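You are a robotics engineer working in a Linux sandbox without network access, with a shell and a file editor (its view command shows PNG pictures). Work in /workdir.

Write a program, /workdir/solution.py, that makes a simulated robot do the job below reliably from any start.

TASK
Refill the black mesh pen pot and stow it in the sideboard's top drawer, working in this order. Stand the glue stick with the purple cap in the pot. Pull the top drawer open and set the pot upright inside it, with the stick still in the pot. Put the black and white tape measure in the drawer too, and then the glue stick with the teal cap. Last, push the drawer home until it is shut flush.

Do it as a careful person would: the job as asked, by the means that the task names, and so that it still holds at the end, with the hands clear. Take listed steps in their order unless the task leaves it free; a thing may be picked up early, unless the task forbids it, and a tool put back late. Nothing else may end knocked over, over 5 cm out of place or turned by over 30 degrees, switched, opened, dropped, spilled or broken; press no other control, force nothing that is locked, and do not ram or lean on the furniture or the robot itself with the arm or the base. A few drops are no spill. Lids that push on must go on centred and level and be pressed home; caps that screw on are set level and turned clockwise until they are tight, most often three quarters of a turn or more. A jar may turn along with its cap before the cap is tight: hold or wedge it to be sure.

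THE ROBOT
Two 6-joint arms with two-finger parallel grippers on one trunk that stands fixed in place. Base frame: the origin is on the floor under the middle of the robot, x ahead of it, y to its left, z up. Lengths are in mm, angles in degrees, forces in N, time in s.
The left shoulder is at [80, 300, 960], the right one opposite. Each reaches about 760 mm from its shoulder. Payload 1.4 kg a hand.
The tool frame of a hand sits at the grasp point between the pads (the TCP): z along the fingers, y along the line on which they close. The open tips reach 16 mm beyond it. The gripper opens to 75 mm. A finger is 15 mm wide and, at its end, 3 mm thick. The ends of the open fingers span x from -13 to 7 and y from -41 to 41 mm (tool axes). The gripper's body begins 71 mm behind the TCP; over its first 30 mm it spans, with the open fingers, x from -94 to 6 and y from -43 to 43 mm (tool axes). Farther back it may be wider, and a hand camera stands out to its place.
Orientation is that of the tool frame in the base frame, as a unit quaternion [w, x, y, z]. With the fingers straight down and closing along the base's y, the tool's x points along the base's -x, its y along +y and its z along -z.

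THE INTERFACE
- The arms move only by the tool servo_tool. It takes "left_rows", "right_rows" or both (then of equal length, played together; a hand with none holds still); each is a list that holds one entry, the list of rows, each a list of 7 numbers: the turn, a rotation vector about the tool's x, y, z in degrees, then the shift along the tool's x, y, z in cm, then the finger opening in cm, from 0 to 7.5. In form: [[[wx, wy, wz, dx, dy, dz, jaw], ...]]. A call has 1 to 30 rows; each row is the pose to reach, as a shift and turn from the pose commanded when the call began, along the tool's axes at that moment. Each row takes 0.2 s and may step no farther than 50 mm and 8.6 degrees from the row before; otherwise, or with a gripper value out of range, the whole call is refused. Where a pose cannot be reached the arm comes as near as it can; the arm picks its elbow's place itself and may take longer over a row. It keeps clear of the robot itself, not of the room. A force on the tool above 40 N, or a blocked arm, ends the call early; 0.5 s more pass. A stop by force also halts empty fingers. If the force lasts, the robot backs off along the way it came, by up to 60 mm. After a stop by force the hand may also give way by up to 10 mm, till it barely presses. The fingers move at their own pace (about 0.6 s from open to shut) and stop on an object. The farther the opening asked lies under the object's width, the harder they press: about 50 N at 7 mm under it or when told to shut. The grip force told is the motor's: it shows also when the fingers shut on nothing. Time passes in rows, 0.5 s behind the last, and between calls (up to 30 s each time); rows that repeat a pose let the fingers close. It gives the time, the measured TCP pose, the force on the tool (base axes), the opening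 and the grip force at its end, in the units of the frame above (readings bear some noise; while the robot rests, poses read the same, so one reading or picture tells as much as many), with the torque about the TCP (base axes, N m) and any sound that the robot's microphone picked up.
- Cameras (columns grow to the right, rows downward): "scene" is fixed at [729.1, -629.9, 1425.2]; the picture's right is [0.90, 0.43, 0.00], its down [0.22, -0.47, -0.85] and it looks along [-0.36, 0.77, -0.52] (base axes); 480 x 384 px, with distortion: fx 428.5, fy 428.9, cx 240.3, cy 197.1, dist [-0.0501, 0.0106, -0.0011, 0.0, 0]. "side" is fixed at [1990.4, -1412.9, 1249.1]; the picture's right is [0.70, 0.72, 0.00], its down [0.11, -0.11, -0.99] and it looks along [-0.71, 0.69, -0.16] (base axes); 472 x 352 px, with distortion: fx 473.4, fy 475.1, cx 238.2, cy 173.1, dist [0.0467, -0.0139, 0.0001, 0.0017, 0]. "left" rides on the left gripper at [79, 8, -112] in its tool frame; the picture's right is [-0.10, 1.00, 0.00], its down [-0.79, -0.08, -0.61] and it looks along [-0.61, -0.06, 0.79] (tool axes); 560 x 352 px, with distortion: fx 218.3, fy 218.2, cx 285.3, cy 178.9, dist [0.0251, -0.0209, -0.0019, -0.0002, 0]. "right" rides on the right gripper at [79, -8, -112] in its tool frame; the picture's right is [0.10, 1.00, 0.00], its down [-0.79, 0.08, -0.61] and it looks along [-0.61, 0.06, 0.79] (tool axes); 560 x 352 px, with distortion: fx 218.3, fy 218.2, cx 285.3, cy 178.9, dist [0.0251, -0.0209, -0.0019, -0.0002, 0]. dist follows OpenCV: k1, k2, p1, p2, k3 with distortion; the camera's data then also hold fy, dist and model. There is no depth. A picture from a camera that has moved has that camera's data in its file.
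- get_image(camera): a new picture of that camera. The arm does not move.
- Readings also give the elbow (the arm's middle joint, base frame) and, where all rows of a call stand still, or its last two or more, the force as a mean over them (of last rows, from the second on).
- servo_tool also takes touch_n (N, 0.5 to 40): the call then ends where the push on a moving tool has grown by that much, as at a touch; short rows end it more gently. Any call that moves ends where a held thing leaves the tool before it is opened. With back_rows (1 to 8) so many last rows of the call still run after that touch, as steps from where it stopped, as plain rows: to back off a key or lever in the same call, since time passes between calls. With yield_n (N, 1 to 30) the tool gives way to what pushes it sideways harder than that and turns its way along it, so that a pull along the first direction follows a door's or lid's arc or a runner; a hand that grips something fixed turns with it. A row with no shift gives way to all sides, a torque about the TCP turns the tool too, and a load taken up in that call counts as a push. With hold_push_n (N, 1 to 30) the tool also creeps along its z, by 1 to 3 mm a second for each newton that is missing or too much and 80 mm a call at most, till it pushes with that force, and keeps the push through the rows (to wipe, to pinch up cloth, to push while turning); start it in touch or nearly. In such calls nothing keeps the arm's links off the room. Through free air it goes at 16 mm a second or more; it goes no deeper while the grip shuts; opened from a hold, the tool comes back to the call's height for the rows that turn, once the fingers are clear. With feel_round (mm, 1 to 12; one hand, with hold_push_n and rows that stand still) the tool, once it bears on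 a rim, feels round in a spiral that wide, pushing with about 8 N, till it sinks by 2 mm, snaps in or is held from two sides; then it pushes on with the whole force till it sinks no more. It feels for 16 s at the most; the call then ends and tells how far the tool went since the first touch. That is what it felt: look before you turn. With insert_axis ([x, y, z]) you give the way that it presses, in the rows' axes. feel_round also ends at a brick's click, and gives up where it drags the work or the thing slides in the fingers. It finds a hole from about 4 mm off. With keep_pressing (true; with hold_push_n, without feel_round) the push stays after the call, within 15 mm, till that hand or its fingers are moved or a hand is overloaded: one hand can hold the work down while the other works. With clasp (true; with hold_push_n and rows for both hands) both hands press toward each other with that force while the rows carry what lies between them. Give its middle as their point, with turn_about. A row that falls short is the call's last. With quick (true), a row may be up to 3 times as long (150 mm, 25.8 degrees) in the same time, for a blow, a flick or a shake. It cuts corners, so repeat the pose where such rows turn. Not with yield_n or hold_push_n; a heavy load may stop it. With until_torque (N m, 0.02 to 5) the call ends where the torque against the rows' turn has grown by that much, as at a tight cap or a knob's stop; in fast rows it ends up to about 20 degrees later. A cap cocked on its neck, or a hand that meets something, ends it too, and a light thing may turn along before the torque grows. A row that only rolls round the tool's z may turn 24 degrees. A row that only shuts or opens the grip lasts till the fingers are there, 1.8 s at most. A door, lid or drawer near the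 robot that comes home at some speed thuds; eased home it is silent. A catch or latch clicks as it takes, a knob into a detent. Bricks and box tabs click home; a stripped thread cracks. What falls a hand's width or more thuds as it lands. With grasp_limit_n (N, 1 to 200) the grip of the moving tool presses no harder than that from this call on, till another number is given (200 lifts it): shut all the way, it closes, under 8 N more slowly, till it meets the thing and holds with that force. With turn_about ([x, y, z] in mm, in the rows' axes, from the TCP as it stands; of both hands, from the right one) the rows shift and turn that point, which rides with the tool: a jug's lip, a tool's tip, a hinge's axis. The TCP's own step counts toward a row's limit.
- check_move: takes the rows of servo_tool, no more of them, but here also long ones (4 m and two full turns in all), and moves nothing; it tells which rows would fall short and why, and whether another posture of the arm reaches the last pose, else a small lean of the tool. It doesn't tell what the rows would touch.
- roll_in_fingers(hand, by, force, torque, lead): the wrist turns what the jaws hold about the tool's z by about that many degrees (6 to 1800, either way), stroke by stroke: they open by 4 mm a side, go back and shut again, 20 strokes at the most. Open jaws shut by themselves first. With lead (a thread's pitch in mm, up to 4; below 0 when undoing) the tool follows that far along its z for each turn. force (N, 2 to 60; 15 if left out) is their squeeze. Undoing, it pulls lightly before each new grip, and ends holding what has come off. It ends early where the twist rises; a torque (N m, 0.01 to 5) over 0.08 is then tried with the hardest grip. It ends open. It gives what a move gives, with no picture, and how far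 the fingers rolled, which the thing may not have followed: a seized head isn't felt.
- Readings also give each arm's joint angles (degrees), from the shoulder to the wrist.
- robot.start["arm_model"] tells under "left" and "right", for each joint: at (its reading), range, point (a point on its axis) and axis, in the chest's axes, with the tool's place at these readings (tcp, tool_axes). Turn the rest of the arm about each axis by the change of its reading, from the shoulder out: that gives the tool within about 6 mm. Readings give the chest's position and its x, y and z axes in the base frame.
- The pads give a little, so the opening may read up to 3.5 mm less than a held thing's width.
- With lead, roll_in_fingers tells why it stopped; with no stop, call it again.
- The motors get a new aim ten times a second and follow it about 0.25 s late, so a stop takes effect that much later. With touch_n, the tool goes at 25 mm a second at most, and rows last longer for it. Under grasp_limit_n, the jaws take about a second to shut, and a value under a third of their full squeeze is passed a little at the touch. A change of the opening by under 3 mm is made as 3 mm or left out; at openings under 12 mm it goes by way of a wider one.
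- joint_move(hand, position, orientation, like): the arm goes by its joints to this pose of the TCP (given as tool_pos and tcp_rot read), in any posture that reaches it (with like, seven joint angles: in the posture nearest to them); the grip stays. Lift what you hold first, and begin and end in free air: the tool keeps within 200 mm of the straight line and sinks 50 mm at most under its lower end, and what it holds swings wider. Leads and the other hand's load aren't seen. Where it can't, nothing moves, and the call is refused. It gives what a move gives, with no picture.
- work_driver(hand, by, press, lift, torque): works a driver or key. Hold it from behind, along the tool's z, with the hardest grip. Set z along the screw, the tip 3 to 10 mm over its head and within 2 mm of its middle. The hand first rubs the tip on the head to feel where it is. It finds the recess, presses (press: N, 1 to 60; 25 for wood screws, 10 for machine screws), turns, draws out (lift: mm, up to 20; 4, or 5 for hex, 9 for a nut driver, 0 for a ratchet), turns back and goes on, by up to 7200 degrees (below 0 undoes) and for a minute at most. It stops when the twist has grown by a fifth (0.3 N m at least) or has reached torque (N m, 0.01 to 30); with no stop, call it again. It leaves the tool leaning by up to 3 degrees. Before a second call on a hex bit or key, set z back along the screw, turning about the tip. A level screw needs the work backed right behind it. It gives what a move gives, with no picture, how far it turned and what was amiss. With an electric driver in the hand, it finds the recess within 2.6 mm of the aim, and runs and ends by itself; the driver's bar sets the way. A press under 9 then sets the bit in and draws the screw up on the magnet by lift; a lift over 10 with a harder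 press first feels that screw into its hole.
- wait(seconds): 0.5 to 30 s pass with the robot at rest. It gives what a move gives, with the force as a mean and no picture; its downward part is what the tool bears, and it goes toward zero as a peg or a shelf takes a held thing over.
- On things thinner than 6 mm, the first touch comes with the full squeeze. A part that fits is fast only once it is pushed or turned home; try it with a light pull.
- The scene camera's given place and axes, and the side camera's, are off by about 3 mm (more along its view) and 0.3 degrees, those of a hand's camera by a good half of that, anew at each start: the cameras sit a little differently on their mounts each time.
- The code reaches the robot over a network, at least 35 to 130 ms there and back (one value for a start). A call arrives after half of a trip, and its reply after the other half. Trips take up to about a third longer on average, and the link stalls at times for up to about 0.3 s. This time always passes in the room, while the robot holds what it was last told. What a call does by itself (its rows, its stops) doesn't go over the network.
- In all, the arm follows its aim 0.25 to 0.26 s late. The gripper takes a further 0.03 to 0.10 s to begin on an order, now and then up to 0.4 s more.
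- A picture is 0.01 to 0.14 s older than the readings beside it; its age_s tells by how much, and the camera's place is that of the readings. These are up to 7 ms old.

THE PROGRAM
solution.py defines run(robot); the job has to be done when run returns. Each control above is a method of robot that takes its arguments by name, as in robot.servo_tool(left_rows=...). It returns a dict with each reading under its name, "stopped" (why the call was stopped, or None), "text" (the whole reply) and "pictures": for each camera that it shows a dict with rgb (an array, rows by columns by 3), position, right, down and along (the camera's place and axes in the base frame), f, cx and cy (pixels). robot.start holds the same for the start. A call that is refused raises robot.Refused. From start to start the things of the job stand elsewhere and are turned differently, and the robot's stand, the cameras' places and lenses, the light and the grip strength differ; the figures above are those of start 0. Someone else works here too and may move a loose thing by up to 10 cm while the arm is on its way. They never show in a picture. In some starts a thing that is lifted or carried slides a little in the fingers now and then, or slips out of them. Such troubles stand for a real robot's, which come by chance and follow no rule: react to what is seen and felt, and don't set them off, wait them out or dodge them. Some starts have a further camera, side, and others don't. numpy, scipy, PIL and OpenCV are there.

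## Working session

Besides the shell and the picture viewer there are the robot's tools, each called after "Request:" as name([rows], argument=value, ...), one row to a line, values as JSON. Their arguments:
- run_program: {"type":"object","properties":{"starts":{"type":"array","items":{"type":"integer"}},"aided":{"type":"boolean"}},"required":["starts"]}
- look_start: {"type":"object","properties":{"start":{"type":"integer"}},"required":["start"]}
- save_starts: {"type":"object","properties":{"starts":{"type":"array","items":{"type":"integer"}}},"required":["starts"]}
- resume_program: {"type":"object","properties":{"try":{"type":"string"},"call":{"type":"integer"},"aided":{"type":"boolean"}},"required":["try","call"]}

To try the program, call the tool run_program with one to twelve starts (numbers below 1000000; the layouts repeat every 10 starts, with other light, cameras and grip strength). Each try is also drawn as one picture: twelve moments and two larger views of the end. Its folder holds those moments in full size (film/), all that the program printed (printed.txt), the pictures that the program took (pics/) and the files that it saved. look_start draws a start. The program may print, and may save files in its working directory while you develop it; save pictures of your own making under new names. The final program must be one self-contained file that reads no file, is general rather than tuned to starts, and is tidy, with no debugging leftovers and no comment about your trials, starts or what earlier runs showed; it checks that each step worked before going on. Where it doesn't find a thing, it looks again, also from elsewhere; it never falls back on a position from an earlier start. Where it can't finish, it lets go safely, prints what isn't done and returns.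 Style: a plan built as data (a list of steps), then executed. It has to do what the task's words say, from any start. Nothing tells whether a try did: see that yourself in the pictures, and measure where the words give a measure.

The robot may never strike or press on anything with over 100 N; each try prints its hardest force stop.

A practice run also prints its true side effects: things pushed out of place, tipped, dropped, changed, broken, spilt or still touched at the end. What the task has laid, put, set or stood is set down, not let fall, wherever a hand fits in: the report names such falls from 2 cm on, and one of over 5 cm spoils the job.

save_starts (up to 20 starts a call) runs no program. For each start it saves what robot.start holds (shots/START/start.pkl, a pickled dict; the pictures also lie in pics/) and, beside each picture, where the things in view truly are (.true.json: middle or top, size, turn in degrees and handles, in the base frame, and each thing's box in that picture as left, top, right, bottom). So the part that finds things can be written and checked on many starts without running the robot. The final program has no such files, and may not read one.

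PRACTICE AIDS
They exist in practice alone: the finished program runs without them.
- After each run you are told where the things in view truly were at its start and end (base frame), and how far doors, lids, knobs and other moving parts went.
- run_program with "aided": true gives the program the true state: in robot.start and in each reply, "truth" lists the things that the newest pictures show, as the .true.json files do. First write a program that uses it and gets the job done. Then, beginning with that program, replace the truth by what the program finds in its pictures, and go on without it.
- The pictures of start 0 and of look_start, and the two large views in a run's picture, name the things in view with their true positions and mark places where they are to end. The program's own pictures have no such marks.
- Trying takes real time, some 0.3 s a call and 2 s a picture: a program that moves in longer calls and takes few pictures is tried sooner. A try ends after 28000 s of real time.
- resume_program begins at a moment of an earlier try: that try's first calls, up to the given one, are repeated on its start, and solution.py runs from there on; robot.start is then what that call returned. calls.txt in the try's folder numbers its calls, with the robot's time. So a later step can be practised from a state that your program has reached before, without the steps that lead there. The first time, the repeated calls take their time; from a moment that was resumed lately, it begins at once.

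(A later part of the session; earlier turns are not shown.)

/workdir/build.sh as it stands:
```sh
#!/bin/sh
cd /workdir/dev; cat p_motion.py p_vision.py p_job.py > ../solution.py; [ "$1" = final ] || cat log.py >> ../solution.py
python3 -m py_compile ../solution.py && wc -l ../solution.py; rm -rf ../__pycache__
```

```bash
cd /workdir && ./build.sh && wc -l dev/p_*.py solution.py && cat dev/p_motion.py
```

```text
1427 ../solution.py
   733 dev/p_job.py
   612 dev/p_job_v1.py
   715 dev/p_job_v2.py
   311 dev/p_motion.py
   282 dev/p_motion_v1.py
   310 dev/p_motion_v2.py
   306 dev/p_vision.py
   294 dev/p_vision_v1.py
   303 dev/p_vision_v2.py
  1427 solution.py
  5293 total
import itertools
from collections import namedtuple
from dataclasses import dataclass

import cv2
import numpy as np
from scipy.ndimage import map_coordinates
from scipy.spatial.transform import Rotation

UP = np.array([0.0, 0.0, 1.0])

# The sideboard, in its own axes: u to the right along its front, v into it and z up,
# from the floor under the knob of the shut top drawer.
TOP_Z, TOP_U, TOP_V = 800.0, 695.0, (10.0, 430.0)
FRONT_V, KNOB_Z, KNOB_WIDTH = 22.0, 660.0, 34.0
FLOOR_Z, INSIDE_U, INSIDE_V = 576.0, 185.0, (54.0, 373.0)

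STICK_R, STICK_H, CAP_Z, CAP_GRIP = 12.3, 97.0, 58.0, 78.0
POT_R, POT_H, POT_FLOOR = 39.0, 98.0, 4.0

ENOUGH_PULL, PUSHED_V = 180.0, 6.0
CAMERA = np.array([79.0, 0.0, -112.0])


class Trouble(Exception):
    """A step did not work out."""


class Missing(Trouble):
    """A thing is not to be found on the sideboard's top."""


def heading_vector(degrees):
    angle = np.radians(degrees)
    return np.stack([np.cos(angle), np.sin(angle), 0 * angle], -1)


def wrap(degrees):
    return (degrees + 180.0) % 360.0 - 180.0


def ring(radius, *heights, count=24):
    return np.array([radius * heading_vector(a) + z * UP for z in heights for a in np.arange(count) * 360 / count])


def cuboid(xs, ys, zs):
    return np.array(list(itertools.product(xs, ys, zs)), float).reshape(-1, 3)


def apart(places, others, gap):
    """The places that lie farther than the gap from all the others."""
    return places[(np.linalg.norm(places[:, None] - np.reshape(others, (-1, 3)), axis=2) > gap).all(1)]


def pose(position, heading, lean, bank=0.0):
    """A hand pose: x, y, z, its heading, its lean forward from straight down, and its bank about the heading."""
    return np.stack(np.broadcast_arrays(*np.moveaxis(position, -1, 0), heading, lean, bank), -1).astype(float)


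def shifted(p, shift):
    return np.r_[p[:3] + shift, p[3:]]


def tool_axes(poses):
    """The tool's axes, as the columns of a matrix, for one pose or many."""
    return Rotation.from_euler("ZXY", poses[..., [3, 5, 4]] * [1, 1, -1] + [0, 0, 180], degrees=True).as_matrix()


def line(start, end, step=20.0, turn=5.0):
    """Poses on the way from start to end, without the start."""
    count = np.ceil(max(np.linalg.norm(end[:3] - start[:3]) / step, np.abs(end[3:] - start[3:]).max() / turn, 1))
    return start + np.arange(1, count + 1)[:, None] / count * (end - start)


class Arm:
    """Reach and shape of one arm."""

    WRIST = np.array([43.9, 0.0, 166.3])
    UPPER, FORE, LINK, SHOULDER, CRANK = 264.0, 252.3, 74.0, 20.0, 13.75
    LOW = np.array([-148.0, -88.0, 25.0, -88.0, 2.0, -118.0])
    HIGH = np.array([173.0, 118.0, 175.0, 88.0, 178.0, 118.0])

    def __init__(self, side):
        self.sign = 1.0 if side == "left" else -1.0
        self.base = np.array([60.0, 300.0 * self.sign, 960.0])
        self.unreached = []

    def azimuth(self, point):
        return np.degrees(np.arctan2(point[1] - self.base[1], point[0] - self.base[0]))

    def unwound(self, heading, point):
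        """The same heading, within half a turn of the arm's direction to the point."""
        return self.azimuth(point) + wrap(heading - self.azimuth(point))

    def solve(self, poses):
        """For each pose, the degrees left to the nearest joint limit, and spheres round the links."""
        axes = tool_axes(poses)
        wrist = poses[:, :3] - axes @ self.WRIST - self.base
        swing = np.arctan2(wrist[:, 1], wrist[:, 0])
        out = np.stack([np.cos(swing), np.sin(swing), 0 * swing], -1)
        x, z = axes[..., 0], axes[..., 2]
        sideways = np.arcsin(np.clip(np.cross(out, z)[:, 2], -1, 1))
        pitch = np.arctan2((z * out).sum(-1), z[:, 2]) % (2 * np.pi)
        hinge = -np.cos(pitch)[:, None] * out + np.sin(pitch)[:, None] * UP
        roll = np.arctan2((np.cross(x, hinge) * z).sum(-1), -(hinge * x).sum(-1))
        r = np.hypot(wrist[:, 0], wrist[:, 1]) - self.SHOULDER - self.LINK * np.sin(pitch)
        h = wrist[:, 2] - self.LINK * np.cos(pitch)
        span = np.hypot(r, h)
        a, b = self.UPPER, self.FORE
        lift = np.arctan2(r, h) - np.arccos(np.clip((a * a + span ** 2 - b * b) / (2 * a * span), -1, 1))
        bend = np.arccos(np.clip((span ** 2 - a * a - b * b) / (2 * a * b), -1, 1)) + np.radians(self.CRANK)
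        joints = np.degrees(np.stack(
            [-self.sign * swing, lift, bend, pitch - lift - bend, np.pi / 2 + sideways, roll], -1))
        spare = np.minimum(joints - self.LOW, self.HIGH - joints).min(-1) - np.maximum(span - a - b, 0)
        for p in self.unreached:
            spare = np.minimum(spare, np.abs((poses - p) / [4, 4, 4, 1, 1, 1]).max(1) - 5)
        shoulder = self.base + self.SHOULDER * out
        elbow = shoulder + a * (np.sin(lift)[:, None] * out + np.cos(lift)[:, None] * UP)
        joint = shoulder + r[:, None] * out + h[:, None] * UP
        links = [self.base + wrist + 65 * hinge] + [joint + t * (elbow - joint) for t in (0, 0.25, 0.5, 0.75, 1)]
        return spare, np.stack(links, 1), np.array([42.0, 50.0, 45.0, 45.0, 45.0, 55.0])

    def spheres(self, opening):
        """Spheres (x, y, z, radius) round the fingers and round the rest of the hand, in tool axes."""
        finger = [(-2, 2, 8, 9), (-16, 4, -10, 13), (0, 4, -10, 8), (-5, 11, -35, 13), (-35, 11, -38, 15)]
        knuckle = [(-10, 21, -66, 17), (-44, 21, -66, 17), (-76, 21, -76, 17)]
        fingers, body = ([(x, s * (opening / 2 + y), z, r) for x, y, z, r in part for s in (-1, 1)]
                         for part in (finger, knuckle))
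        body += [(x, y, -90, 25) for x in (-20, -68) for y in (-25, 25)]
        body += [(-44, 0, -125, 36), (-44, 0, -166, 40), (82, 8 * self.sign, -116, 22), (40, 0, -125, 12)]
        return np.array(fingers, float), np.array(body, float)


def solid(centre, yaw, half, z_range, rounding=0.0):
    """An upright box with rounded corners; with no half widths it is a cylinder."""
    return [centre[0], centre[1], np.radians(yaw), half[0], half[1], rounding, *z_range]


def distance(points, solids):
    """Signed distance from each point to the nearest of the solids."""
    nearest = np.full(points.shape[:-1], np.inf)
    for x, y, yaw, half_a, half_b, rounding, low, high in solids:
        dx, dy = points[..., 0] - x, points[..., 1] - y
        a = np.abs(dx * np.cos(yaw) + dy * np.sin(yaw)) - half_a
        b = np.abs(dy * np.cos(yaw) - dx * np.sin(yaw)) - half_b
        flat = np.hypot(np.maximum(a, 0), np.maximum(b, 0)) + np.minimum(np.maximum(a, b), 0) - rounding
        tall = np.maximum(low - points[..., 2], points[..., 2] - high)
        gap = np.hypot(np.maximum(flat, 0), np.maximum(tall, 0)) + np.minimum(np.maximum(flat, tall), 0)
        nearest = np.minimum(nearest, gap)
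    return nearest


@dataclass
class Sideboard:
    origin: np.ndarray
    yaw: float
    pulled: float = 0.0

    @property
    def u(self):
        return heading_vector(self.yaw)

    @property
    def v(self):
        return heading_vector(self.yaw + 90)

    def point(self, u, v, z):
        return self.origin + np.multiply.outer(u, self.u) + np.multiply.outer(v, self.v) + np.multiply.outer(z, UP)

    def local(self, points):
        return (points - self.origin) @ np.stack([self.u, self.v, UP], 1)

    def top(self):
        return self.point(*cuboid(np.arange(-TOP_U, TOP_U, 6), np.arange(*TOP_V, 6), (TOP_Z,)).T)

    def floor(self):
        """Points of the drawer's floor, short of its walls and as far as it is drawn out."""
        return self.point(*cuboid(np.arange(-160, 161, 4), np.arange(80 - self.pulled, -10, 4), (FLOOR_Z,)).T)

    def lies_under(self, points):
        """For each point, whether the top or the open drawer would catch what falls from it."""
        u, v, _ = self.local(points).T
        return (v > 30) | (np.abs(u) < INSIDE_U - 20) & (v > INSIDE_V[0] + 20 - self.pulled)

    def wood(self, eye):
        """Points that span the top, and the front too if the eye is low."""
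        heights = [TOP_Z] if eye[2] > TOP_Z + 100 else np.arange(100, TOP_Z + 1, 50)
        return self.point(*cuboid(np.linspace(-TOP_U, TOP_U, 29), np.linspace(*TOP_V, 8), heights).T)

    def box(self, us, vs, zs):
        centre = self.point(np.mean(us), np.mean(vs), 0.0)
        return solid(centre, self.yaw, (np.ptp(us) / 2, np.ptp(vs) / 2), zs)

    def solids(self, knob=True):
        """The carcass with the wall behind it, and the drawer's front, rim, rails and knob."""
        out = self.pulled
        parts = [self.box((-TOP_U, TOP_U), TOP_V, (775, TOP_Z)),
                 self.box((-3000, 3000), (TOP_V[1] + 5, 900), (0, 3000)),
                 self.box((-228, 228), (22 - out, 42 - out), (543, 777)),
                 self.box((-200, 200), (42 - out, INSIDE_V[0] - out), (543, 690)),
                 self.box((-TOP_U, TOP_U), (22, TOP_V[1]), (0, 543))]
        for s in (-1, 1):
            parts += [self.box((s * INSIDE_U, s * 200), (42 - out, 22), (543, 722)),
                      self.box((s * 200, s * TOP_U), (22, TOP_V[1]), (0, 775))]
        return parts + ([self.box((-17, 17), (-9 - out, 22 - out), (KNOB_Z - 17, KNOB_Z + 17))] if knob else [])


TRUNK = solid((30, 0), 0, (131, 432), (790, 860))
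TRUNK_CORNERS = cuboid((-101, 161), (-432, 432), (790, 860))


class Hand:
    """Drives one hand through poses and keeps its readings."""

    def __init__(self, robot, side):
        self.robot, self.side, self.arm = robot, side, Arm(side)
        self.clicked, self.in_step = False, True
        self.droop = Rotation.identity()
        self.read(robot.start)
        self.jaw = min(self.width, 75.0)
        self.take_reading_as_aim()
        self.rest = pose((270, 390 * self.arm.sign, 1040), 20 * self.arm.sign, 20)

    def read(self, reply):
        self.quaternion, self.joints = reply[self.side + "_tcp_rot"], reply[self.side + "_joint angles"]
        self.axes = Rotation.from_quat(np.roll(self.quaternion, -1)).as_matrix()
        self.position = np.array(reply[self.side + "_tool_pos"], float)
        self.force = np.array(reply[self.side + "_ft_force"], float)
        self.width = reply[self.side + "_grip_width"]
        self.clicked |= "click" in reply.get("heard", "")

    def take_reading_as_aim(self):
        heading, bank, pitch = Rotation.from_matrix(self.axes).as_euler("ZXY", degrees=True)
        self.aim = pose(self.position, self.arm.unwound(heading, self.position), wrap(180 - pitch), bank)
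        self.aim_axes = self.axes

    def get_in_step(self):
        """After a call has ended early, commands the pose that is read, so that the aim is known again."""
        self.take_reading_as_aim()
        try:
            self.read(self.robot.joint_move(hand=self.side, position=self.position.tolist(),
                                            orientation=self.quaternion, like=self.joints))
            self.in_step = True
        except self.robot.Refused:
            self.in_step = False

    def play(self, poses):
        """Runs through the poses, one a row. Tells whether the hand got through unstopped."""
        for chunk in np.array_split(poses, np.ceil(len(poses) / 30)):
            turns = Rotation.from_matrix(self.aim_axes.T @ tool_axes(chunk)).as_rotvec(degrees=True)
            shifts = (chunk[:, :3] - self.aim[:3]) @ self.aim_axes / 10
            rows = np.c_[turns, shifts, np.full(len(chunk), self.jaw / 10)].tolist()
            reply = self.robot.servo_tool(**{self.side + "_rows": [rows]})
            self.read(reply)
            self.aim, self.aim_axes = chunk[-1].copy(), tool_axes(chunk[-1])
            astray = np.linalg.norm(self.position - self.aim[:3]) > 30 + 2 * np.linalg.norm(self.force)
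            if reply["stopped"] or "out of reach" in reply["text"] or astray:
                self.get_in_step()
                return False
        if not self.in_step:
            self.get_in_step()
        return True

    def move(self, *waypoints, speed=180.0):
        """Goes through the waypoints at so many mm a second, starting and ending gently."""
        knots = np.array([self.aim, *waypoints])
        legs = np.diff(knots, axis=0)
        rows = np.maximum(np.linalg.norm(legs[:, :3], axis=1) / (0.2 * speed),
                          np.linalg.norm(legs[:, 3:], axis=1) / min(6.5, speed / 20))
        marks = np.r_[0, np.cumsum(rows + 1e-6)]
        count = int(np.ceil(marks[-1])) + (2 if marks[-1] > 1 else 0)
        pace = np.minimum(1.0, np.minimum(np.arange(1, count + 1), np.arange(count, 0, -1)) * 0.35)
        times = np.cumsum(pace) / pace.sum() * marks[-1]
        poses = np.stack([np.interp(times, marks, column) for column in knots.T], 1)
        return self.play(np.vstack([poses, poses[-1]]))

    def settle(self, goal, speed=60.0, within=2.5):
        """Goes to the goal and takes out what the soft joints leave short of it."""
        done = self.move(goal, speed=speed)
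        for _ in range(2):
            short = goal[:3] - self.position
            if not done or not within < np.linalg.norm(short) < 18 or np.linalg.norm(self.force) > 16:
                break
            done = self.move(shifted(self.aim, short))
        return done and np.linalg.norm(goal[:3] - self.position) < 10

    def grip(self, opening):
        self.jaw = opening
        return self.play(np.tile(self.aim, (4, 1)))

    def correction(self):
        """The turn from the hand's attitude as it reads to its attitude as the camera has shown it."""
        return Rotation.from_matrix(self.axes @ self.droop.as_matrix() @ self.axes.T)

    def correct(self, turn):
        self.droop = Rotation.from_matrix(self.axes.T @ turn.as_matrix() @ self.axes) * self.droop

    def hulls(self, with_arm):
        """Point sets whose hulls cover the fingers and the gripper's body, and the rest of the arm if asked."""
        half = self.width / 2
        parts = [np.vstack([cuboid(xs, (s * (half - 0.5), s * (half + thick)), (z,))
                            for xs, thick, z in (((-10, 8), 4, 17), ((-78, 8), 38, -58), ((-78, 8), 20, -75))])
                 for s in (-1, 1)] + [cuboid((-94, 8), (-52, 52), (-66, -110))]
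        if with_arm:
            parts += [cuboid((-90, 0), (-45, 45), (-100, -210)), cuboid((0, 105), (-30, 30), (-95, -140))]
        parts = [self.position + part @ self.axes.T for part in parts]
        if with_arm:
            joints = np.vstack([self.arm.solve(self.aim[None])[1][0], self.arm.base])
            cube = cuboid(*[(-40, 40)] * 3)
            parts += [np.vstack([a + cube, b + cube]) for a, b in zip(joints, joints[1:])]
        return parts
```

```bash
cd /workdir && sed -n 1,380p dev/p_job.py
```

```text
# ---------------------------------------------------------------- planning

Grip = namedtuple("Grip", "height opening widths release leans sides", defaults=(range(0, 51, 5), (0,)))
Grip.__doc__ = "How high to take a thing, how wide to open, the widths that show a hold, and how far to let go."
Form = namedtuple("Form", "outlines tiers sure grip is_round", defaults=(None, False))
Form.__doc__ = """One way for a thing to rest, about its foot. It takes up tiers (half length, rounding, low, high),
and a sighting of it counts from the quality sure on."""


def stick_forms(colour, taken_at):
    """A stick as it stands, and as it lies, to be taken so far from its base."""
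    outlines = stick_outlines(colour)
    return [Form(outlines, [(0, STICK_R, 0, STICK_H)], 0.5, Grip(86, 62, (17, 28), 10), is_round=True),
            Form(toppled(outlines, "y", (-taken_at, 0, STICK_R)), [(taken_at - STICK_R, STICK_R, 0, 25)], 0.55,
                 Grip(20, 44, (17, 28), 10, range(-25, 46, 5)))]


# Each thing as it stands, and as it lies after a fall.
FORMS = {
    "purple stick": stick_forms("purple", CAP_GRIP),
    "teal stick": stick_forms("teal", STICK_H / 2),
    "pot": [Form(pot_outlines(), [(0, 40, 0, 102)], 0.45, Grip(91, 28, (1.5, 10), 14, sides=(-42, 42)), is_round=True)],
    "tape": [Form(tape_outlines(), [(22, 17, 0, 67)], 0.6, Grip(46, 72, (26, 38), 16)),
             Form(toppled(tape_outlines()[::3], "x", (0, 32, 16)), [(0, 38, 0, 32)], 0.6,
                  Grip(22, 75, (55, 71), 10, range(0, 31, 5)))],
    "bottle": [Form(bottle_outlines(), [(24, 29, 0, 135), (16, 24, 0, 165), (0, 22, 0, 200), (40, 19, 195, 275)], 0.34)],
    "sponge": [Form([Outline("green", cuboid((-45, 45), (-30.5, 30.5), (25, 32)))], [(15, 31, 0, 25)], 0.6)],
}


class Grasp(namedtuple("Grasp", "name form heading lean side height")):
    """The hand's attitude, and how far to the left of the thing's foot and above it the pads sit."""

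    def at(self, foot, above=0.0):
        beside = self.side * heading_vector(self.heading + 90)
        return pose(foot + beside + (self.height + above) * UP, self.heading, self.lean)

    def way_in(self, foot):
        """Poses on a way down to the foot that begins nearer to the robot, as the arm reaches less far high up."""
        ahead = heading_vector(self.heading)
        return np.stack([self.at(foot - back * ahead, above)
                         for back, above in ((55, 260), (20, 180), (0, 120), (0, 65), (0, 0))], -2)

    def load(self):
        """Spheres round the held thing, in tool axes."""
        half, radius, low, high = self.form.tiers[0]
        inset = min(radius, (high - low) / 2)
        centres = np.unique(cuboid(np.linspace(-half, half, 4), (0,), np.linspace(low + inset, high - inset, 4)), axis=0)
        hand = self._replace(heading=0).at(np.zeros(3))
        return np.c_[(centres - hand[:3]) @ tool_axes(hand), np.full(len(centres), radius)]


def thing_solids(thing):
    z = thing.position[2]
    return [solid(thing.position, yaw_of(thing.turn), (half, 0), (z + low, z + high), radius)
            for half, radius, low, high in thing.form.tiers]


def sight_form(view, form, places):
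    """The best sighting of a thing in this form at the places, or None."""
    # A stick's white body does not show against the drawer's grey floor.
    by_cap = (places[:, 2] < KNOB_Z).any() and form.outlines[0].colour in ("purple", "teal")
    heights = [-12, 0, 12] if view.on_hand else [0]
    if view.on_hand and not form.is_round and form.tiers[0][3] < 30:
        heights.append(30)  # A lying stick may rest on the sponge.
    front = np.degrees(np.arctan2(-view.axes[1, 2], -view.axes[0, 2]))
    found = search(view, form.outlines[:1] if by_cap else form.outlines, np.vstack([places + z * UP for z in heights]),
                   yaws(front) if form.is_round else yaws(*range(0, 360, 15)),
                   (30, 30, 10, 2, 2, 30) if view.on_hand else (30, 30, 2, 1, 1, 30), 3.0 if view.on_hand else 2.0)
    return found and found._replace(form=form)


def margins(arm, poses, opening, solids, load=None):
    """For each pose, the degrees to spare at the joints and the gap between the arm and the solids."""
    flat = poses.reshape(-1, 6)
    spare, links, radii = arm.solve(flat)
    spheres = np.vstack([*arm.spheres(opening), *([] if load is None else [load])])
    centres = flat[:, None, :3] + spheres[:, :3] @ tool_axes(flat).transpose(0, 2, 1)
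    shoulder = solid(arm.base, 0, (0, 0), (800, 1030), 62)
    gap = np.minimum((distance(centres, solids + [shoulder]) - spheres[:, 3]).min(1),
                     (distance(links, solids) - radii).min(1))
    return spare.reshape(poses.shape[:-1]), gap.reshape(poses.shape[:-1])


def merit(arm, ways, opening, solids, load=None, ample=35.0):
    """Rates each way, a row of poses. Below zero it is out of reach or runs into something."""
    spare, gap = (values.min(-1) for values in margins(arm, np.asarray(ways), opening, solids, load))
    return 30 + np.minimum(gap, ample) + np.minimum(spare, 12) - 200 * (spare < 3) - 100 * (gap < 2)


def look_pose(target, height, heading, lean, angle=18.0):
    """The pose at this height from which the hand's camera shows the target just ahead of the fingers."""
    camera = tool_axes(pose(np.zeros(3), 0, lean)) @ CAMERA
    back = (height + camera[2] - target[2]) * np.tan(np.radians(lean + angle)) + camera[0]
    return pose(target * [1, 1, 0] - back * heading_vector(heading) + height * UP, heading, lean)


def within_reach(arm, p):
    """The pose, drawn back toward the shoulder as far as the joints need it."""
    poses = p - np.outer((0, 25, 50, 75), np.r_[heading_vector(arm.azimuth(p)), 0, 0, 0])
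    return poses[np.minimum(arm.solve(poses)[0], 6).argmax()]


def grasp_look(arm, grasp, foot):
    return within_reach(arm, look_pose(grasp.at(foot, -35)[:3], foot[2] + 150, grasp.heading, grasp.lean))


def lifted(arm, p):
    """A pose above p that carries a thing clear of the others."""
    return within_reach(arm, shifted(p, 130 * UP - 30 * heading_vector(arm.azimuth(p))))


# ---------------------------------------------------------------- the job

class Job:
    def __init__(self, robot):
        self.robot = robot
        self.hands = [Hand(robot, "left"), Hand(robot, "right")]
        self.hand = self.hands[0]
        self.board = None
        self.things = {}
        self.fallen = set()
        self.empty = []
        self.home = None
        self.clutter = np.zeros((0, 3))
        self.stick_offset = np.zeros(3)
        self.grasp = None

    # Looking

    def view(self, camera=None):
        hand = self.hand
        camera = camera or hand.side
        view = View(self.robot.get_image(camera=camera)["pictures"][camera], camera == hand.side, self.board)
        for other in self.hands:
            for hull in other.hulls(with_arm=other.side != camera):
                view.hide(hull)
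        if self.grasp:
            load = self.grasp.load()
            corners = load[:, None, :3] + 0.85 * load[:, None, 3:] * cuboid(*[(-1, 1)] * 3)
            view.hide(hand.position + corners.reshape(-1, 3) @ hand.axes.T)
        if view.on_hand:
            view.turn_about(hand.position, hand.correction())
        else:
            view.hide(TRUNK_CORNERS)
        return view

    def around(self, name, radius):
        """Places within the radius of where a thing was last seen."""
        steps = np.arange(-radius, radius + 1, 5)
        x, y, z = self.things[name].position
        return cuboid(x + steps, y + steps, (TOP_Z if z > KNOB_Z else FLOOR_Z,))

    def spot(self, name, view, places, sure=None, form=None):
        """Looks for a thing at the places, and notes where and how it rests. Tells whether it is there."""
        lookalike, gap = ("bottle", 110) if name == "sponge" else ("pot", 42)
        if name != lookalike and lookalike in self.things:
            places = apart(places, [self.things[lookalike].position], gap)
        forms = [form] if form else FORMS[name] if name in self.fallen else FORMS[name][:1]
        found = max(filter(None, (sight_form(view, form, places) for form in forms)),
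                    key=lambda sighting: sighting.quality, default=None)
        if found is None or found.quality < (sure or found.form.sure):
            return False
        pivot, turn = self.hand.position if view.on_hand else found.position, righting(found)
        self.things[name] = turned(found, pivot, turn)
        if view.on_hand and found.quality > 0.6 and found.form.grip and found.form is FORMS[name][0]:
            view.turn_about(pivot, turn ** 0.7)
            self.hand.correct(turn ** 0.7)
        return True

    def spot_stick_in_pot(self, view):
        """Finds the purple cap within the pot's rim."""
        foot = self.things["pot"].position
        steps = np.arange(-32, 33, 4)
        places = cuboid(steps, steps, (POT_FLOOR, POT_FLOOR - 10))
        places = places[np.hypot(places[:, 0], places[:, 1]) < 33]
        cap = search(view, stick_outlines("purple")[:1], foot + places, yaws(0), (10, 10, 4, 10, 10, 1), 3.0, 3)
        if cap is None or cap.quality < 0.4:
            return False
        self.stick_offset = (cap.position + cap.turn.apply(90 * UP) - foot) * [1, 1, 0]
        return True

    def on_top(self):
        return [name for name, thing in self.things.items() if thing.form.grip and thing.position[2] > KNOB_Z]

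    def look_down(self, target, height, turn=0):
        """Takes the hand to where its camera shows the target from above. Tells whether there is such a pose."""
        arm = self.hand.arm
        options = cuboid(range(turn - 30, turn + 31, 15), [self.grasp.lean] if self.grasp else range(0, 41, 5), (0,))
        poses = np.array([look_pose(target, height, arm.azimuth(target) + t, lean, 20) for t, lean, _ in options])
        merits = merit(arm, poses[:, None], 75, self.solids()) - 0.2 * np.abs(options - [turn, 0, 0]).sum(1)
        if merits.max() > 0:
            self.travel(self.hand, poses[merits.argmax()])
        return merits.max() > 0

    def viewpoints(self):
        """Views of the whole top: from the scene camera, then from the hands at places along its front."""
        for hand in self.hands:
            self.travel(hand, hand.rest)
        yield self.view("scene")
        for u in (-300, 0, -550, 300):
            target = self.board.point(u, 200.0, TOP_Z)
            if not self.grasp:
                self.use_nearest(target)
            if self.look_down(target, 1030):
                yield self.view()

    def seek(self, *names):
        """Looks for things all over the top, except where a close look has shown none."""
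        missing = list(names)
        for name in missing:
            self.things.pop(name, None)
        for view in self.viewpoints():
            places = apart(sight_bare_top(view, self.board), self.empty, 40)
            missing = [name for name in missing if not self.spot(name, view, places)]
            if not missing:
                return
        needed = [name for name in missing if FORMS[name][0].grip]
        if needed:
            self.fallen.update(needed)
            self.empty.clear()
            raise Missing("cannot find the " + " or the ".join(needed))

    # Moving

    def solids(self, *without):
        parts = [TRUNK] + (self.board.solids() if self.board else [])
        for name, sighting in self.things.items():
            if name not in without:
                parts += thing_solids(sighting)
        return parts

    def neighbours(self, name):
        return [part for part in self.solids(name) if part[-1] > TOP_Z]

    def use(self, hand):
        if hand is not self.hand:
            self.travel(self.hand, self.hand.rest)
        self.hand = hand

    def use_nearest(self, point):
        self.use(min(self.hands, key=lambda hand: np.linalg.norm(point - hand.arm.base)))

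    def travel(self, hand, goal):
        """Takes the hand to the goal by the way with the most room."""
        start, held = hand.aim, self.grasp if hand is self.hand else None
        if np.abs(goal - start).max() < 1:
            return

        def raised(p, height, back):
            lean = p[4] if held else np.clip(p[4], 15, 45)
            return pose([*(p[:3] - back * heading_vector(hand.arm.azimuth(p)))[:2], max(height, p[2])], p[3], lean)

        def rating(route):
            way = np.vstack([line(a, b) for a, b in zip([start] + route, route)])
            spare, gap = margins(hand.arm, way, max(hand.width, hand.jaw), self.solids(held and held.name),
                                 held and held.load())
            from_ends = np.minimum(*(np.linalg.norm(way[:, :3] - p[:3], axis=1) for p in (start, goal)))
            gap = gap + np.maximum(0, 25 - 0.4 * from_ends)
            length = len(way) + (4 * np.sum(~self.board.lies_under(way[:, :3])) if held else 0)
            return min(gap.min(), 40) + min(spare.min(), 6) - 200 * (spare.min() < 1) - 0.15 * length

        routes = [[goal]]
        for height, back in itertools.product((860, 930, 980, 1030, 1070), (0, 50, 110, -50)):
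            first, last = raised(start, height, back), raised(goal, height, back)
            routes += [[first, last, goal], [first, goal], [last, goal]]
        if held:
            u = np.clip(self.board.local(start[:3])[0], -150, 150)
            routes += [[np.r_[self.board.point(u, 45.0, z), (start[3:] + goal[3:]) / 2], goal]
                       for z in (start[2], (start[2] + goal[2]) / 2)]
        arrived = hand.move(*max(routes, key=rating), speed=120 if held else 180)
        self.check_grip()
        if not arrived and np.abs((hand.aim - goal) * [1, 1, 1, 3, 3, 3]).max() > 20:
            hand.arm.unreached.append(goal)
            raise Trouble(f"the {hand.side} arm was stopped on its way")

    def check_grip(self):
        if self.grasp and self.hand.width < self.grasp.form.grip.widths[0]:
            name, self.grasp = self.grasp.name, None
            self.fallen.add(name)
            del self.things[name]
            self.hand.move(shifted(self.hand.aim, max(0, TOP_Z + 150 - self.hand.aim[2]) * UP), speed=80)
            raise Trouble(f"the {name} slipped out of the fingers")

    # Taking and setting down

    def plan_grasp(self, name, plan_drop):
        """The grasp with the most room, both here and where the thing is to go, and whether it fits here."""
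        arm, thing = self.hand.arm, self.things[name]
        grip, foot, ahead = thing.form.grip, thing.position, arm.azimuth(thing.position)
        fans = ([ahead + np.arange(-100, 101, 10)] if thing.form.is_round else
                [np.array([arm.unwound(yaw_of(thing.turn) + turn, foot)]) for turn in (0, 180)])
        solids, options = self.neighbours(name), []
        for headings, side, lean in itertools.product(fans, grip.sides, grip.leans):
            grasps = [Grasp(name, thing.form, heading, lean, side, grip.height) for heading in headings]
            ways = [[g.at(foot), g.at(foot, 40), grasp_look(arm, g, foot), lifted(arm, g.at(foot))] for g in grasps]
            merits = merit(arm, ways, grip.opening, solids) - 0.05 * np.abs(headings - ahead)
            if name == "pot":
                merits += [min(np.linalg.norm(self.stick_offset - 0.55 * side * heading_vector(g.heading + 90)), 28)
                           for g in grasps]
            grasp, fits = grasps[merits.argmax()], merits.max() > -85
            options.append((fits, merits.max() + (plan_drop(grasp)[0] if fits else 0) - 0.4 * abs(lean - 20), grasp))
        fits, _, grasp = max(options, key=lambda option: option[:2])
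        return grasp, fits

    def look_over(self, name):
        """Finds a thing and its neighbours with the hand's camera. Tells whether it rests as it did."""
        view, before = self.view(), dict(self.things)
        if not self.spot(name, view, self.around(name, 140)):
            self.empty.append(before[name].position)
            self.seek(name)
            return False
        shift = self.things[name].position - before[name].position
        stayed = np.linalg.norm(shift) < 45 and self.things[name].form is before[name].form
        if stayed:
            # The others were placed by the same camera, so they share this offset.
            self.things.update({other: thing._replace(position=thing.position + shift * [1, 1, 0])
                                for other, thing in before.items() if other != name and thing.position[2] > KNOB_Z})
        for other in set(self.on_top()) - {name, self.grasp and self.grasp.name}:
            self.spot(other, view, self.around(other, 140), sure=0.7)
        if name == "pot" and not self.grasp:
            self.spot_stick_in_pot(view)
        return stayed

    def close_in(self, grasp):
        """Brings the open fingers round the thing, steering by the hand's camera."""
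        hand, name, grip = self.hand, grasp.name, grasp.form.grip
        gap = margins(hand.arm, grasp.at(self.things[name].position), grip.opening, self.neighbours(name))[1]
        hand.jaw = min(max(grip.opening - 2 * (12 - gap), grip.widths[1] + 12), grip.opening)
        self.travel(hand, grasp.at(self.things[name].position, 50))
        for above, within in ((38, 6.0), (0, 4.0)):
            for _ in range(3):
                if not (hand.settle(grasp.at(self.things[name].position, above))
                        and self.spot(name, self.view(), self.around(name, 20), 0.4, grasp.form)):
                    return False
                off = grasp.at(self.things[name].position, above)[:3] - hand.position
                if np.linalg.norm(off * [1, 1, 0.3 if above else 0.6]) < within:
                    break
            if np.linalg.norm(off) > 12:
                return False
        return True

    def pick(self, name, plan_drop):
        if name not in self.on_top():
            self.seek(name)
        for _ in range(6):
            self.use_nearest(self.things[name].position)
            hand = self.hand
            grasp, _ = self.plan_grasp(name, plan_drop)
            grip = grasp.form.grip
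            hand.jaw = grip.opening
            self.travel(hand, grasp_look(hand.arm, grasp, self.things[name].position))
            if not self.look_over(name):
                continue
            grasp, fits = self.plan_grasp(name, plan_drop)
            if not fits:
                raise Trouble(f"no way for the fingers to get at the {name}")
            if self.close_in(grasp):
                opening = hand.jaw
                hand.grip(0)
                if grip.widths[0] < hand.width < grip.widths[1]:
                    break
                hand.grip(opening)
            hand.move(shifted(hand.aim, 70 * UP), speed=60)
        else:
            raise Trouble(f"cannot get hold of the {name}")
        height = np.clip(hand.position[2] - TOP_Z, grip.height - 20, grip.height + 15)
        self.grasp = grasp._replace(side=np.sign(grasp.side) * POT_R, height=height)
        for goal, speed in ((shifted(hand.aim, 30 * UP), 50), (lifted(hand.arm, hand.aim), 100)):
            hand.move(goal, speed=speed)
            self.check_grip()

    def take(self, name, plan_drop):
        """Picks a thing off the top. Tells if it is not there: it may have fallen where it was to go."""
        try:
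            self.pick(name, plan_drop)
        except Missing as missing:
            print(missing)
```

```bash
cd /workdir && sed -n 380,740p dev/p_job.py
```

```text
            print(missing)
        return self.grasp is not None

    def set_down(self, grasp, foot):
        """Lowers the held thing until it bears, lets go and lifts the fingers clear."""
        hand = self.hand
        while hand.aim[2] > grasp.at(foot, 26)[2]:
            lag = hand.position[2] - hand.aim[2]
            done = hand.move(shifted(hand.aim, -min(hand.aim[2] - grasp.at(foot, 20)[2], 45) * UP), speed=60)
            self.check_grip()
            if not done or hand.position[2] - hand.aim[2] > max(lag, 0) + 14:
                hand.move(shifted(hand.aim, 70 * UP), speed=60)
                raise Trouble(f"the {grasp.name} met something on the way down")
        heights = [hand.position[2]]
        while len(heights) < 4 or heights[-4] - heights[-1] > 3.5:
            if heights[-1] < grasp.at(foot, -35)[2]:
                raise Trouble(f"found nothing under the {grasp.name}")
            hand.move(shifted(hand.aim, -4 * UP), speed=40)
            self.check_grip()
            heights.append(hand.position[2])
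        hand.move(shifted(hand.aim, 6 * UP), speed=40)
        hand.grip(min(hand.width + grasp.form.grip.release, 75))
        self.things[grasp.name] = Sighting(foot, yaws(grasp.heading)[0], 1.0, grasp.form)
        self.grasp = None
        hand.move(shifted(hand.aim, 65 * UP), speed=60)

    # The stick into the pot

    def plan_standing(self, grasp):
        """Where and in what attitude to stand a lying stick up again: a quarter turn about the jaws' line."""
        arm = self.hand.arm
        cap_ahead = abs(wrap(yaw_of(self.things[grasp.name].turn) - grasp.heading)) < 90
        upright = grasp._replace(form=FORMS[grasp.name][0], lean=grasp.lean + (90 if cap_ahead else -90),
                                 height=CAP_GRIP)
        feet = self.home * [1, 1, 0] + cuboid((0, -30, 30), (0, -30, 30), (TOP_Z,))
        options = [(upright._replace(heading=arm.azimuth(foot) + turn), foot)
                   for foot in feet for turn in range(-120, 121, 15)]
        merits = merit(arm, [[g.at(foot), g.at(foot, 110)] for g, foot in options], 34, self.solids(grasp.name))
        merits -= [0.1 * np.linalg.norm(foot - self.home) + 0.03 * abs(g.heading - grasp.heading) for g, foot in options]
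        return merits.max(), *options[merits.argmax()]

    def stand_up(self):
        _, upright, foot = self.plan_standing(self.grasp)
        self.travel(self.hand, upright.at(foot, 110))
        self.hand.settle(upright.at(foot, 40))
        self.set_down(upright, foot)

    def plan_insertion(self, grasp):
        if not grasp.form.is_round:
            return self.plan_standing(grasp)
        arm, foot = self.hand.arm, self.things["pot"].position + POT_FLOOR * UP
        turns = np.arange(-90, 91, 10)
        grasps = [grasp._replace(heading=arm.azimuth(foot) + turn) for turn in turns]
        ways = [[g.at(foot), g.at(foot, 120), self.pot_look(g)] for g in grasps]
        merits = merit(arm, ways, 34, self.solids("pot", grasp.name)) - 0.05 * np.abs(turns)
        return merits.max(), grasps[merits.argmax()]

    def pot_look(self, grasp):
        """A pose from which the pot shows beside the held stick."""
        foot = self.things["pot"].position - 75 * heading_vector(grasp.heading + 90)
        look = look_pose(foot + 50 * UP, grasp.at(foot, 130)[2], grasp.heading, grasp.lean, 13)
        return within_reach(self.hand.arm, look)

    def fill_pot(self, name):
        if "pot" not in self.things:
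            self.seek("pot")
        for _ in range(4):
            if not self.grasp and not self.take(name, self.plan_insertion):
                return
            if self.grasp.form.is_round:
                break
            self.stand_up()
        else:
            raise Trouble(f"the {name} does not stay standing")
        hand = self.hand
        for _ in range(5):
            self.grasp = self.plan_insertion(self.grasp)[1]
            self.travel(hand, self.pot_look(self.grasp))
            if not self.look_over("pot"):
                continue
            hand.settle(shifted(self.grasp.at(self.things["pot"].position, 122),
                                -70 * heading_vector(self.grasp.heading + 40)), speed=90)
            self.check_grip()
            if self.spot("pot", self.view(), self.around("pot", 20), 0.35):
                break
        else:
            raise Trouble("cannot get over the pot")
        foot = self.things["pot"].position
        hand.settle(self.grasp.at(foot, 118))
        self.set_down(self.grasp, np.r_[foot[:2], TOP_Z + POT_FLOOR])
        del self.things[name]

    def pot_filled(self, name):
        for turn in (0, -30, 30):
            self.look_down(self.things["pot"].position + 50 * UP, 975, turn)
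            view = self.view()
            if self.spot("pot", view, self.around("pot", 140)) and self.spot_stick_in_pot(view):
                return True
        self.fallen.add(name)
        return False

    # The drawer

    def use_drawer_hand(self):
        """Takes the arm that has the most room in front of the sideboard."""
        self.use(min(self.hands, key=lambda hand: self.board.local(hand.arm.base)[1]))

    def spot_knobs(self, reach=(72, 20, 54)):
        """The shut drawer's knob among the others, from one place or another in front of them; or None."""
        hand, board = self.hand, self.board
        hand.jaw = 62.0
        for u, back in ((0, 220), (90, 250), (-90, 190)):
            self.travel(hand, pose(board.point(u, -back, KNOB_Z + 100), board.yaw + 90, 45))
            knobs = sight_knobs(self.view(), board, "knobs", board.point(0.0, 0.0, KNOB_Z), reach, 0.45)
            if knobs:
                return knobs
        return None

    def attitudes(self):
        arm, ahead = self.hand.arm, self.board.yaw + 90
        return [np.array([ahead - arm.sign * turn, lean, bank]) for turn, lean, bank in
                itertools.product((-5, 0, 5, 10), (57, 62, 67, 72), range(-45, 46, 9))]

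    def pull_length(self, start):
        """How far the arm can draw the knob back from this pose."""
        lengths = np.arange(0, 286, 5)
        spare, gap = margins(self.hand.arm, np.array([shifted(start, -d * self.board.v) for d in lengths]), 40, [TRUNK])
        return lengths[max(np.argmin(np.r_[(spare > 3) & (gap > 10), False]) - 1, 0)]

    def open_drawer(self):
        if self.board.pulled > ENOUGH_PULL:
            return
        self.use_drawer_hand()
        hand, board = self.hand, self.board
        seen = board.pulled < 20 and self.spot_knobs()
        knob = seen.position if seen else board.point(0.0, -board.pulled, KNOB_Z)
        hand.jaw = 62.0
        poses = np.array([np.r_[board.point(0.0, -4.0, KNOB_Z), attitude] for attitude in self.attitudes()])
        spare, gap = margins(hand.arm, poses, 62, board.solids(knob=False))
        merits = (np.minimum([self.pull_length(p) for p in poses], 270) + 6 * np.minimum(gap, 8)
                  + np.minimum(spare, 10) - 0.2 * np.abs(poses[:, 5]))
        attitude = poses[merits.argmax(), 3:]
        self.travel(hand, np.r_[knob - 85 * board.v, attitude])
        for short in (85, 38, 4):
            for _ in range(3):
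                hand.settle(np.r_[knob - short * board.v, attitude])
                seen = sight_knobs(self.view(), board, "knob", knob, (42, 40, 42) if short > 50 else (18, 0, 18), 0.4)
                if seen is None:
                    hand.move(shifted(hand.aim, (short - 85) * board.v), speed=60)
                    raise Trouble("lost sight of the drawer's knob")
                knob = seen.position
                if np.linalg.norm(knob - short * board.v - hand.position) < 4 + short / 4:
                    break
        hand.grip(0)
        if abs(hand.width - KNOB_WIDTH) < 5:
            start = hand.position
            hand.move(shifted(hand.aim, -min(self.pull_length(hand.aim), 285 - board.pulled) * board.v), speed=80)
            hand.move(shifted(hand.aim, 0.6 * ((hand.position - hand.aim[:3]) @ board.v) * board.v), speed=40)
            board.pulled += (start - hand.position) @ board.v
        held = abs(hand.width - KNOB_WIDTH) < 5
        hand.grip(70)
        away = np.cross(hand.axes[:, 1], board.v)
        away *= np.sign(away[2]) / np.linalg.norm(away)
        hand.move(shifted(hand.aim, 50 * away - 14 * board.v), speed=60)
        self.travel(hand, hand.rest)
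        if not held:
            raise Trouble("the fingers did not hold the drawer's knob")

    def drawer_views(self):
        """Views down into the open drawer, by the hand that is to fill it."""
        board = self.board
        if self.on_top():
            self.use_nearest(self.things[self.on_top()[0]].position)
        self.hand.jaw = 75.0
        for u, turn, height in ((20.0, 0, 900), (-40.0, 25, 880), (60.0, -25, 920)):
            middle = board.point(u, (INSIDE_V[0] - board.pulled) / 2, FLOOR_Z)
            self.travel(self.hand, look_pose(middle, height, self.hand.arm.azimuth(middle) + turn, 5, 16))
            yield self.view()

    def drawer_open(self):
        """Measures the opening as the arm that is to fill the drawer sees it."""
        board = self.board
        for view in self.drawer_views():
            top = sight_edge(view, board, TOP_V[0] + np.arange(-45.0, 46.0, 2), 778)
            if top is None:
                continue
            offset = top - TOP_V[0]
            front = sight_edge(view, board, FRONT_V + offset - board.pulled + np.arange(-30.0, 41.0, 2), 777)
            if front is not None:
                board.origin, board.pulled = board.point(0.0, offset, 0.0), FRONT_V + offset - front
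                self.clutter = sight_clutter(view, board)
                return board.pulled > ENOUGH_PULL
        return False

    def room(self, points):
        """How far points of the drawer's floor are from what lay there before."""
        return np.linalg.norm(points[:, None] - self.clutter, axis=2).min(1, initial=99)

    def plan_place(self, grasp, wish):
        """The clear place on the drawer's floor nearest to the wish, and the heading for it."""
        arm, board = self.hand.arm, self.board
        places = cuboid(range(-70, 111, 15), np.arange(100, min(board.pulled - 30, 225), 12), (FLOOR_Z,))
        feet = board.point(*(places - [0, board.pulled, 0]).T)
        room = self.room(feet) - sum(grasp.form.tiers[0][:2])
        liking = np.minimum(room, 15) - 0.2 * np.linalg.norm(places[:, :2] - wish, axis=1)
        headings = arm.azimuth(feet.T)[:, None] + np.arange(-45, 46, 15)
        ways = grasp._replace(heading=headings).way_in(feet[:, None])
        opening = np.mean(grasp.form.grip.widths) + grasp.form.grip.release
        merits = merit(arm, ways, opening, self.solids(grasp.name), grasp.load(), ample=25)
        place, turn = np.unravel_index((merits + liking[:, None]).argmax(), merits.shape)
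        return merits[place, turn] + liking[place], grasp._replace(heading=headings[place, turn]), feet[place]

    def stow(self, name, wish):
        if not self.grasp and not self.take(name, lambda grasp: self.plan_place(grasp, wish)):
            return
        rating, self.grasp, foot = self.plan_place(self.grasp, wish)
        if rating < -70:
            raise Trouble(f"no room for the {name} in the drawer")
        hand, way = self.hand, self.grasp.way_in(foot)
        self.travel(hand, way[0])
        hand.move(*way[1:3], speed=90)
        hand.settle(way[3])
        self.check_grip()
        self.set_down(self.grasp, foot)
        hand.move(*way[1::-1], speed=120)

    def stowed(self, name, wish):
        """The thing shows where it was set down or, if it fell, anywhere on the drawer's floor."""
        placed, floor = self.things.get(name), self.board.floor()
        places, sure = (self.around(name, 50), 0.36) if placed else (floor[self.room(floor) > 25], None)
        for view in self.drawer_views():
            if self.spot(name, view, places, sure) and (name != "pot" or self.spot_stick_in_pot(view)):
                self.things[name] = placed or self.things[name]
                return True
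        self.things.pop(name, None)
        self.fallen.add(name)
        return False

    def plan_push(self):
        """The first pose of the push, and its change for each mm.

        The hand lies on its side, so that its knuckles stay clear of the overhanging top,
        and swivels on its fingertips as the arm stretches.
        """
        board, arm = self.board, self.hand.arm

        def at(u, v, turn, tilt):
            heading = board.yaw + 90 + arm.sign * (90 - turn)
            return pose(board.point(-arm.sign * u, PUSHED_V + v, 730.0), heading, 0, -arm.sign * tilt)

        options = cuboid((0, 55, 110, 150), (0, 10, 20, 25), (-10, 0, 10))
        ways = np.array([np.linspace(at(u, -board.pulled - 45, first, tilt), at(u, 45, last, tilt), 7)
                         for tilt in (60, 70, 80) for u, first, last in options])
        spare, gap = (values.min(1) for values in margins(arm, ways, 0, [TRUNK]))
        swivel = np.abs(ways[:, -1, 3] - ways[:, 0, 3])
        way = ways[np.argmax(np.minimum(spare, 16) + np.minimum(gap, 40) + 0.4 * np.abs(ways[:, 0, 5]) - 0.05 * swivel)]
        return way[0], (way[-1] - way[0]) / (board.pulled + 90)

    def shut_drawer(self):
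        """Pushes on the drawer's front with the shut fingertips, and eases it home."""
        self.use_drawer_hand()
        hand, board = self.hand, self.board
        start, onward = self.plan_push()
        hand.jaw = 0.0
        self.travel(hand, start)
        hand.clicked &= board.pulled == 0
        steps_after_click = 5 if board.pulled else 25
        while steps_after_click:
            left = PUSHED_V - board.local(hand.position)[1]
            step, speed = (min(left - 25, 100), 35) if left > 35 else (2.5 if hand.clicked else 4, 20)
            steps_after_click -= hand.clicked
            done = hand.move(hand.aim + step * onward, speed=speed)
            if not done or left < -45 or left < 35 and hand.force @ board.v < (-22 if hand.clicked else -27):
                break
        board.pulled = 0.0 if hand.clicked else max(PUSHED_V - board.local(hand.position)[1], 0.0)
        lag = (hand.aim[:3] - hand.position) @ board.v
        hand.move(shifted(hand.aim, -(lag + 45) * board.v), speed=60)

    def drawer_shut(self):
        """The catch has clicked, and the drawer's knob stands in line with the others."""
        return self.hand.clicked and self.spot_knobs() is not None

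    # Start and end

    def let_go(self):
        """Sets what is held back down where it was taken, and takes the hands clear."""
        if self.grasp:
            foot = self.things[self.grasp.name].position
            self.travel(self.hand, self.grasp.at(foot, 110))
            self.set_down(self.grasp, foot)
        self.clear_hands()

    def clear_hands(self):
        for hand in self.hands:
            self.travel(hand, hand.rest)

    def find_sideboard(self):
        """Takes the sideboard's line from its outline, and its middle from a close look at the knobs."""
        for hand in self.hands:
            hand.move(shifted(hand.aim, max(0, 1000 - hand.aim[2]) * UP), hand.rest)
        for camera in ["scene"] + [name for name in self.robot.start["pictures"] if name != "scene"]:
            board = self.board = sight_sideboard(self.view(camera))
            if board:
                self.use_drawer_hand()
                board.origin = board.point(board.local(self.hand.arm.base)[0] + 80, 0.0, 0.0)
                knobs = self.spot_knobs((450, 80, 54))
                if knobs:
                    break
        else:
            raise Trouble("cannot make out the sideboard")
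        # The outline is the more exact of the two, but it may be far off if the robot hides most of it.
        (u, v, _), skew = board.local(knobs.position), wrap(yaw_of(knobs.turn) - board.yaw)
        doubt = max(ramp(abs(skew), 3, 5), ramp(abs(v), 40, 60))
        self.board = Sideboard(board.point(u, doubt * v, 0.0), board.yaw + doubt * skew)

    def find_things(self):
        self.seek("bottle", "sponge", "pot", "purple stick", "teal stick", "tape")
        self.home = self.things["purple stick"].position


Step = namedtuple("Step", "words action check arguments", defaults=(None, ()))

PLAN = [
    Step("find the sideboard", Job.find_sideboard),
    Step("find the things on it", Job.find_things),
    Step("stand the purple glue stick in the pot", Job.fill_pot, Job.pot_filled, ("purple stick",)),
    Step("pull the top drawer open", Job.open_drawer, Job.drawer_open),
    Step("set the pot in the drawer", Job.stow, Job.stowed, ("pot", (100, 135))),
    Step("put the tape measure in the drawer", Job.stow, Job.stowed, ("tape", (10, 180))),
    Step("put the teal glue stick in the drawer", Job.stow, Job.stowed, ("teal stick", (-40, 125))),
    Step("push the drawer shut", Job.shut_drawer, Job.drawer_shut),
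    Step("take the hands clear", Job.clear_hands),
]


def carry_out(job, step):
    for _ in range(6):
        try:
            step.action(job, *step.arguments)
            if step.check is None or step.check(job, *step.arguments):
                return True
            print(f"{step.words}: the check failed")
        except (Trouble, job.robot.Refused) as trouble:
            print(f"{step.words}: {trouble}")
    return False


def run(robot):
    job = Job(robot)
    for index, step in enumerate(PLAN):
        if not carry_out(job, step):
            carry_out(job, Step("let go", Job.let_go))
            print("Not done: " + "; ".join(later.words for later in PLAN[index:]))
            return
```

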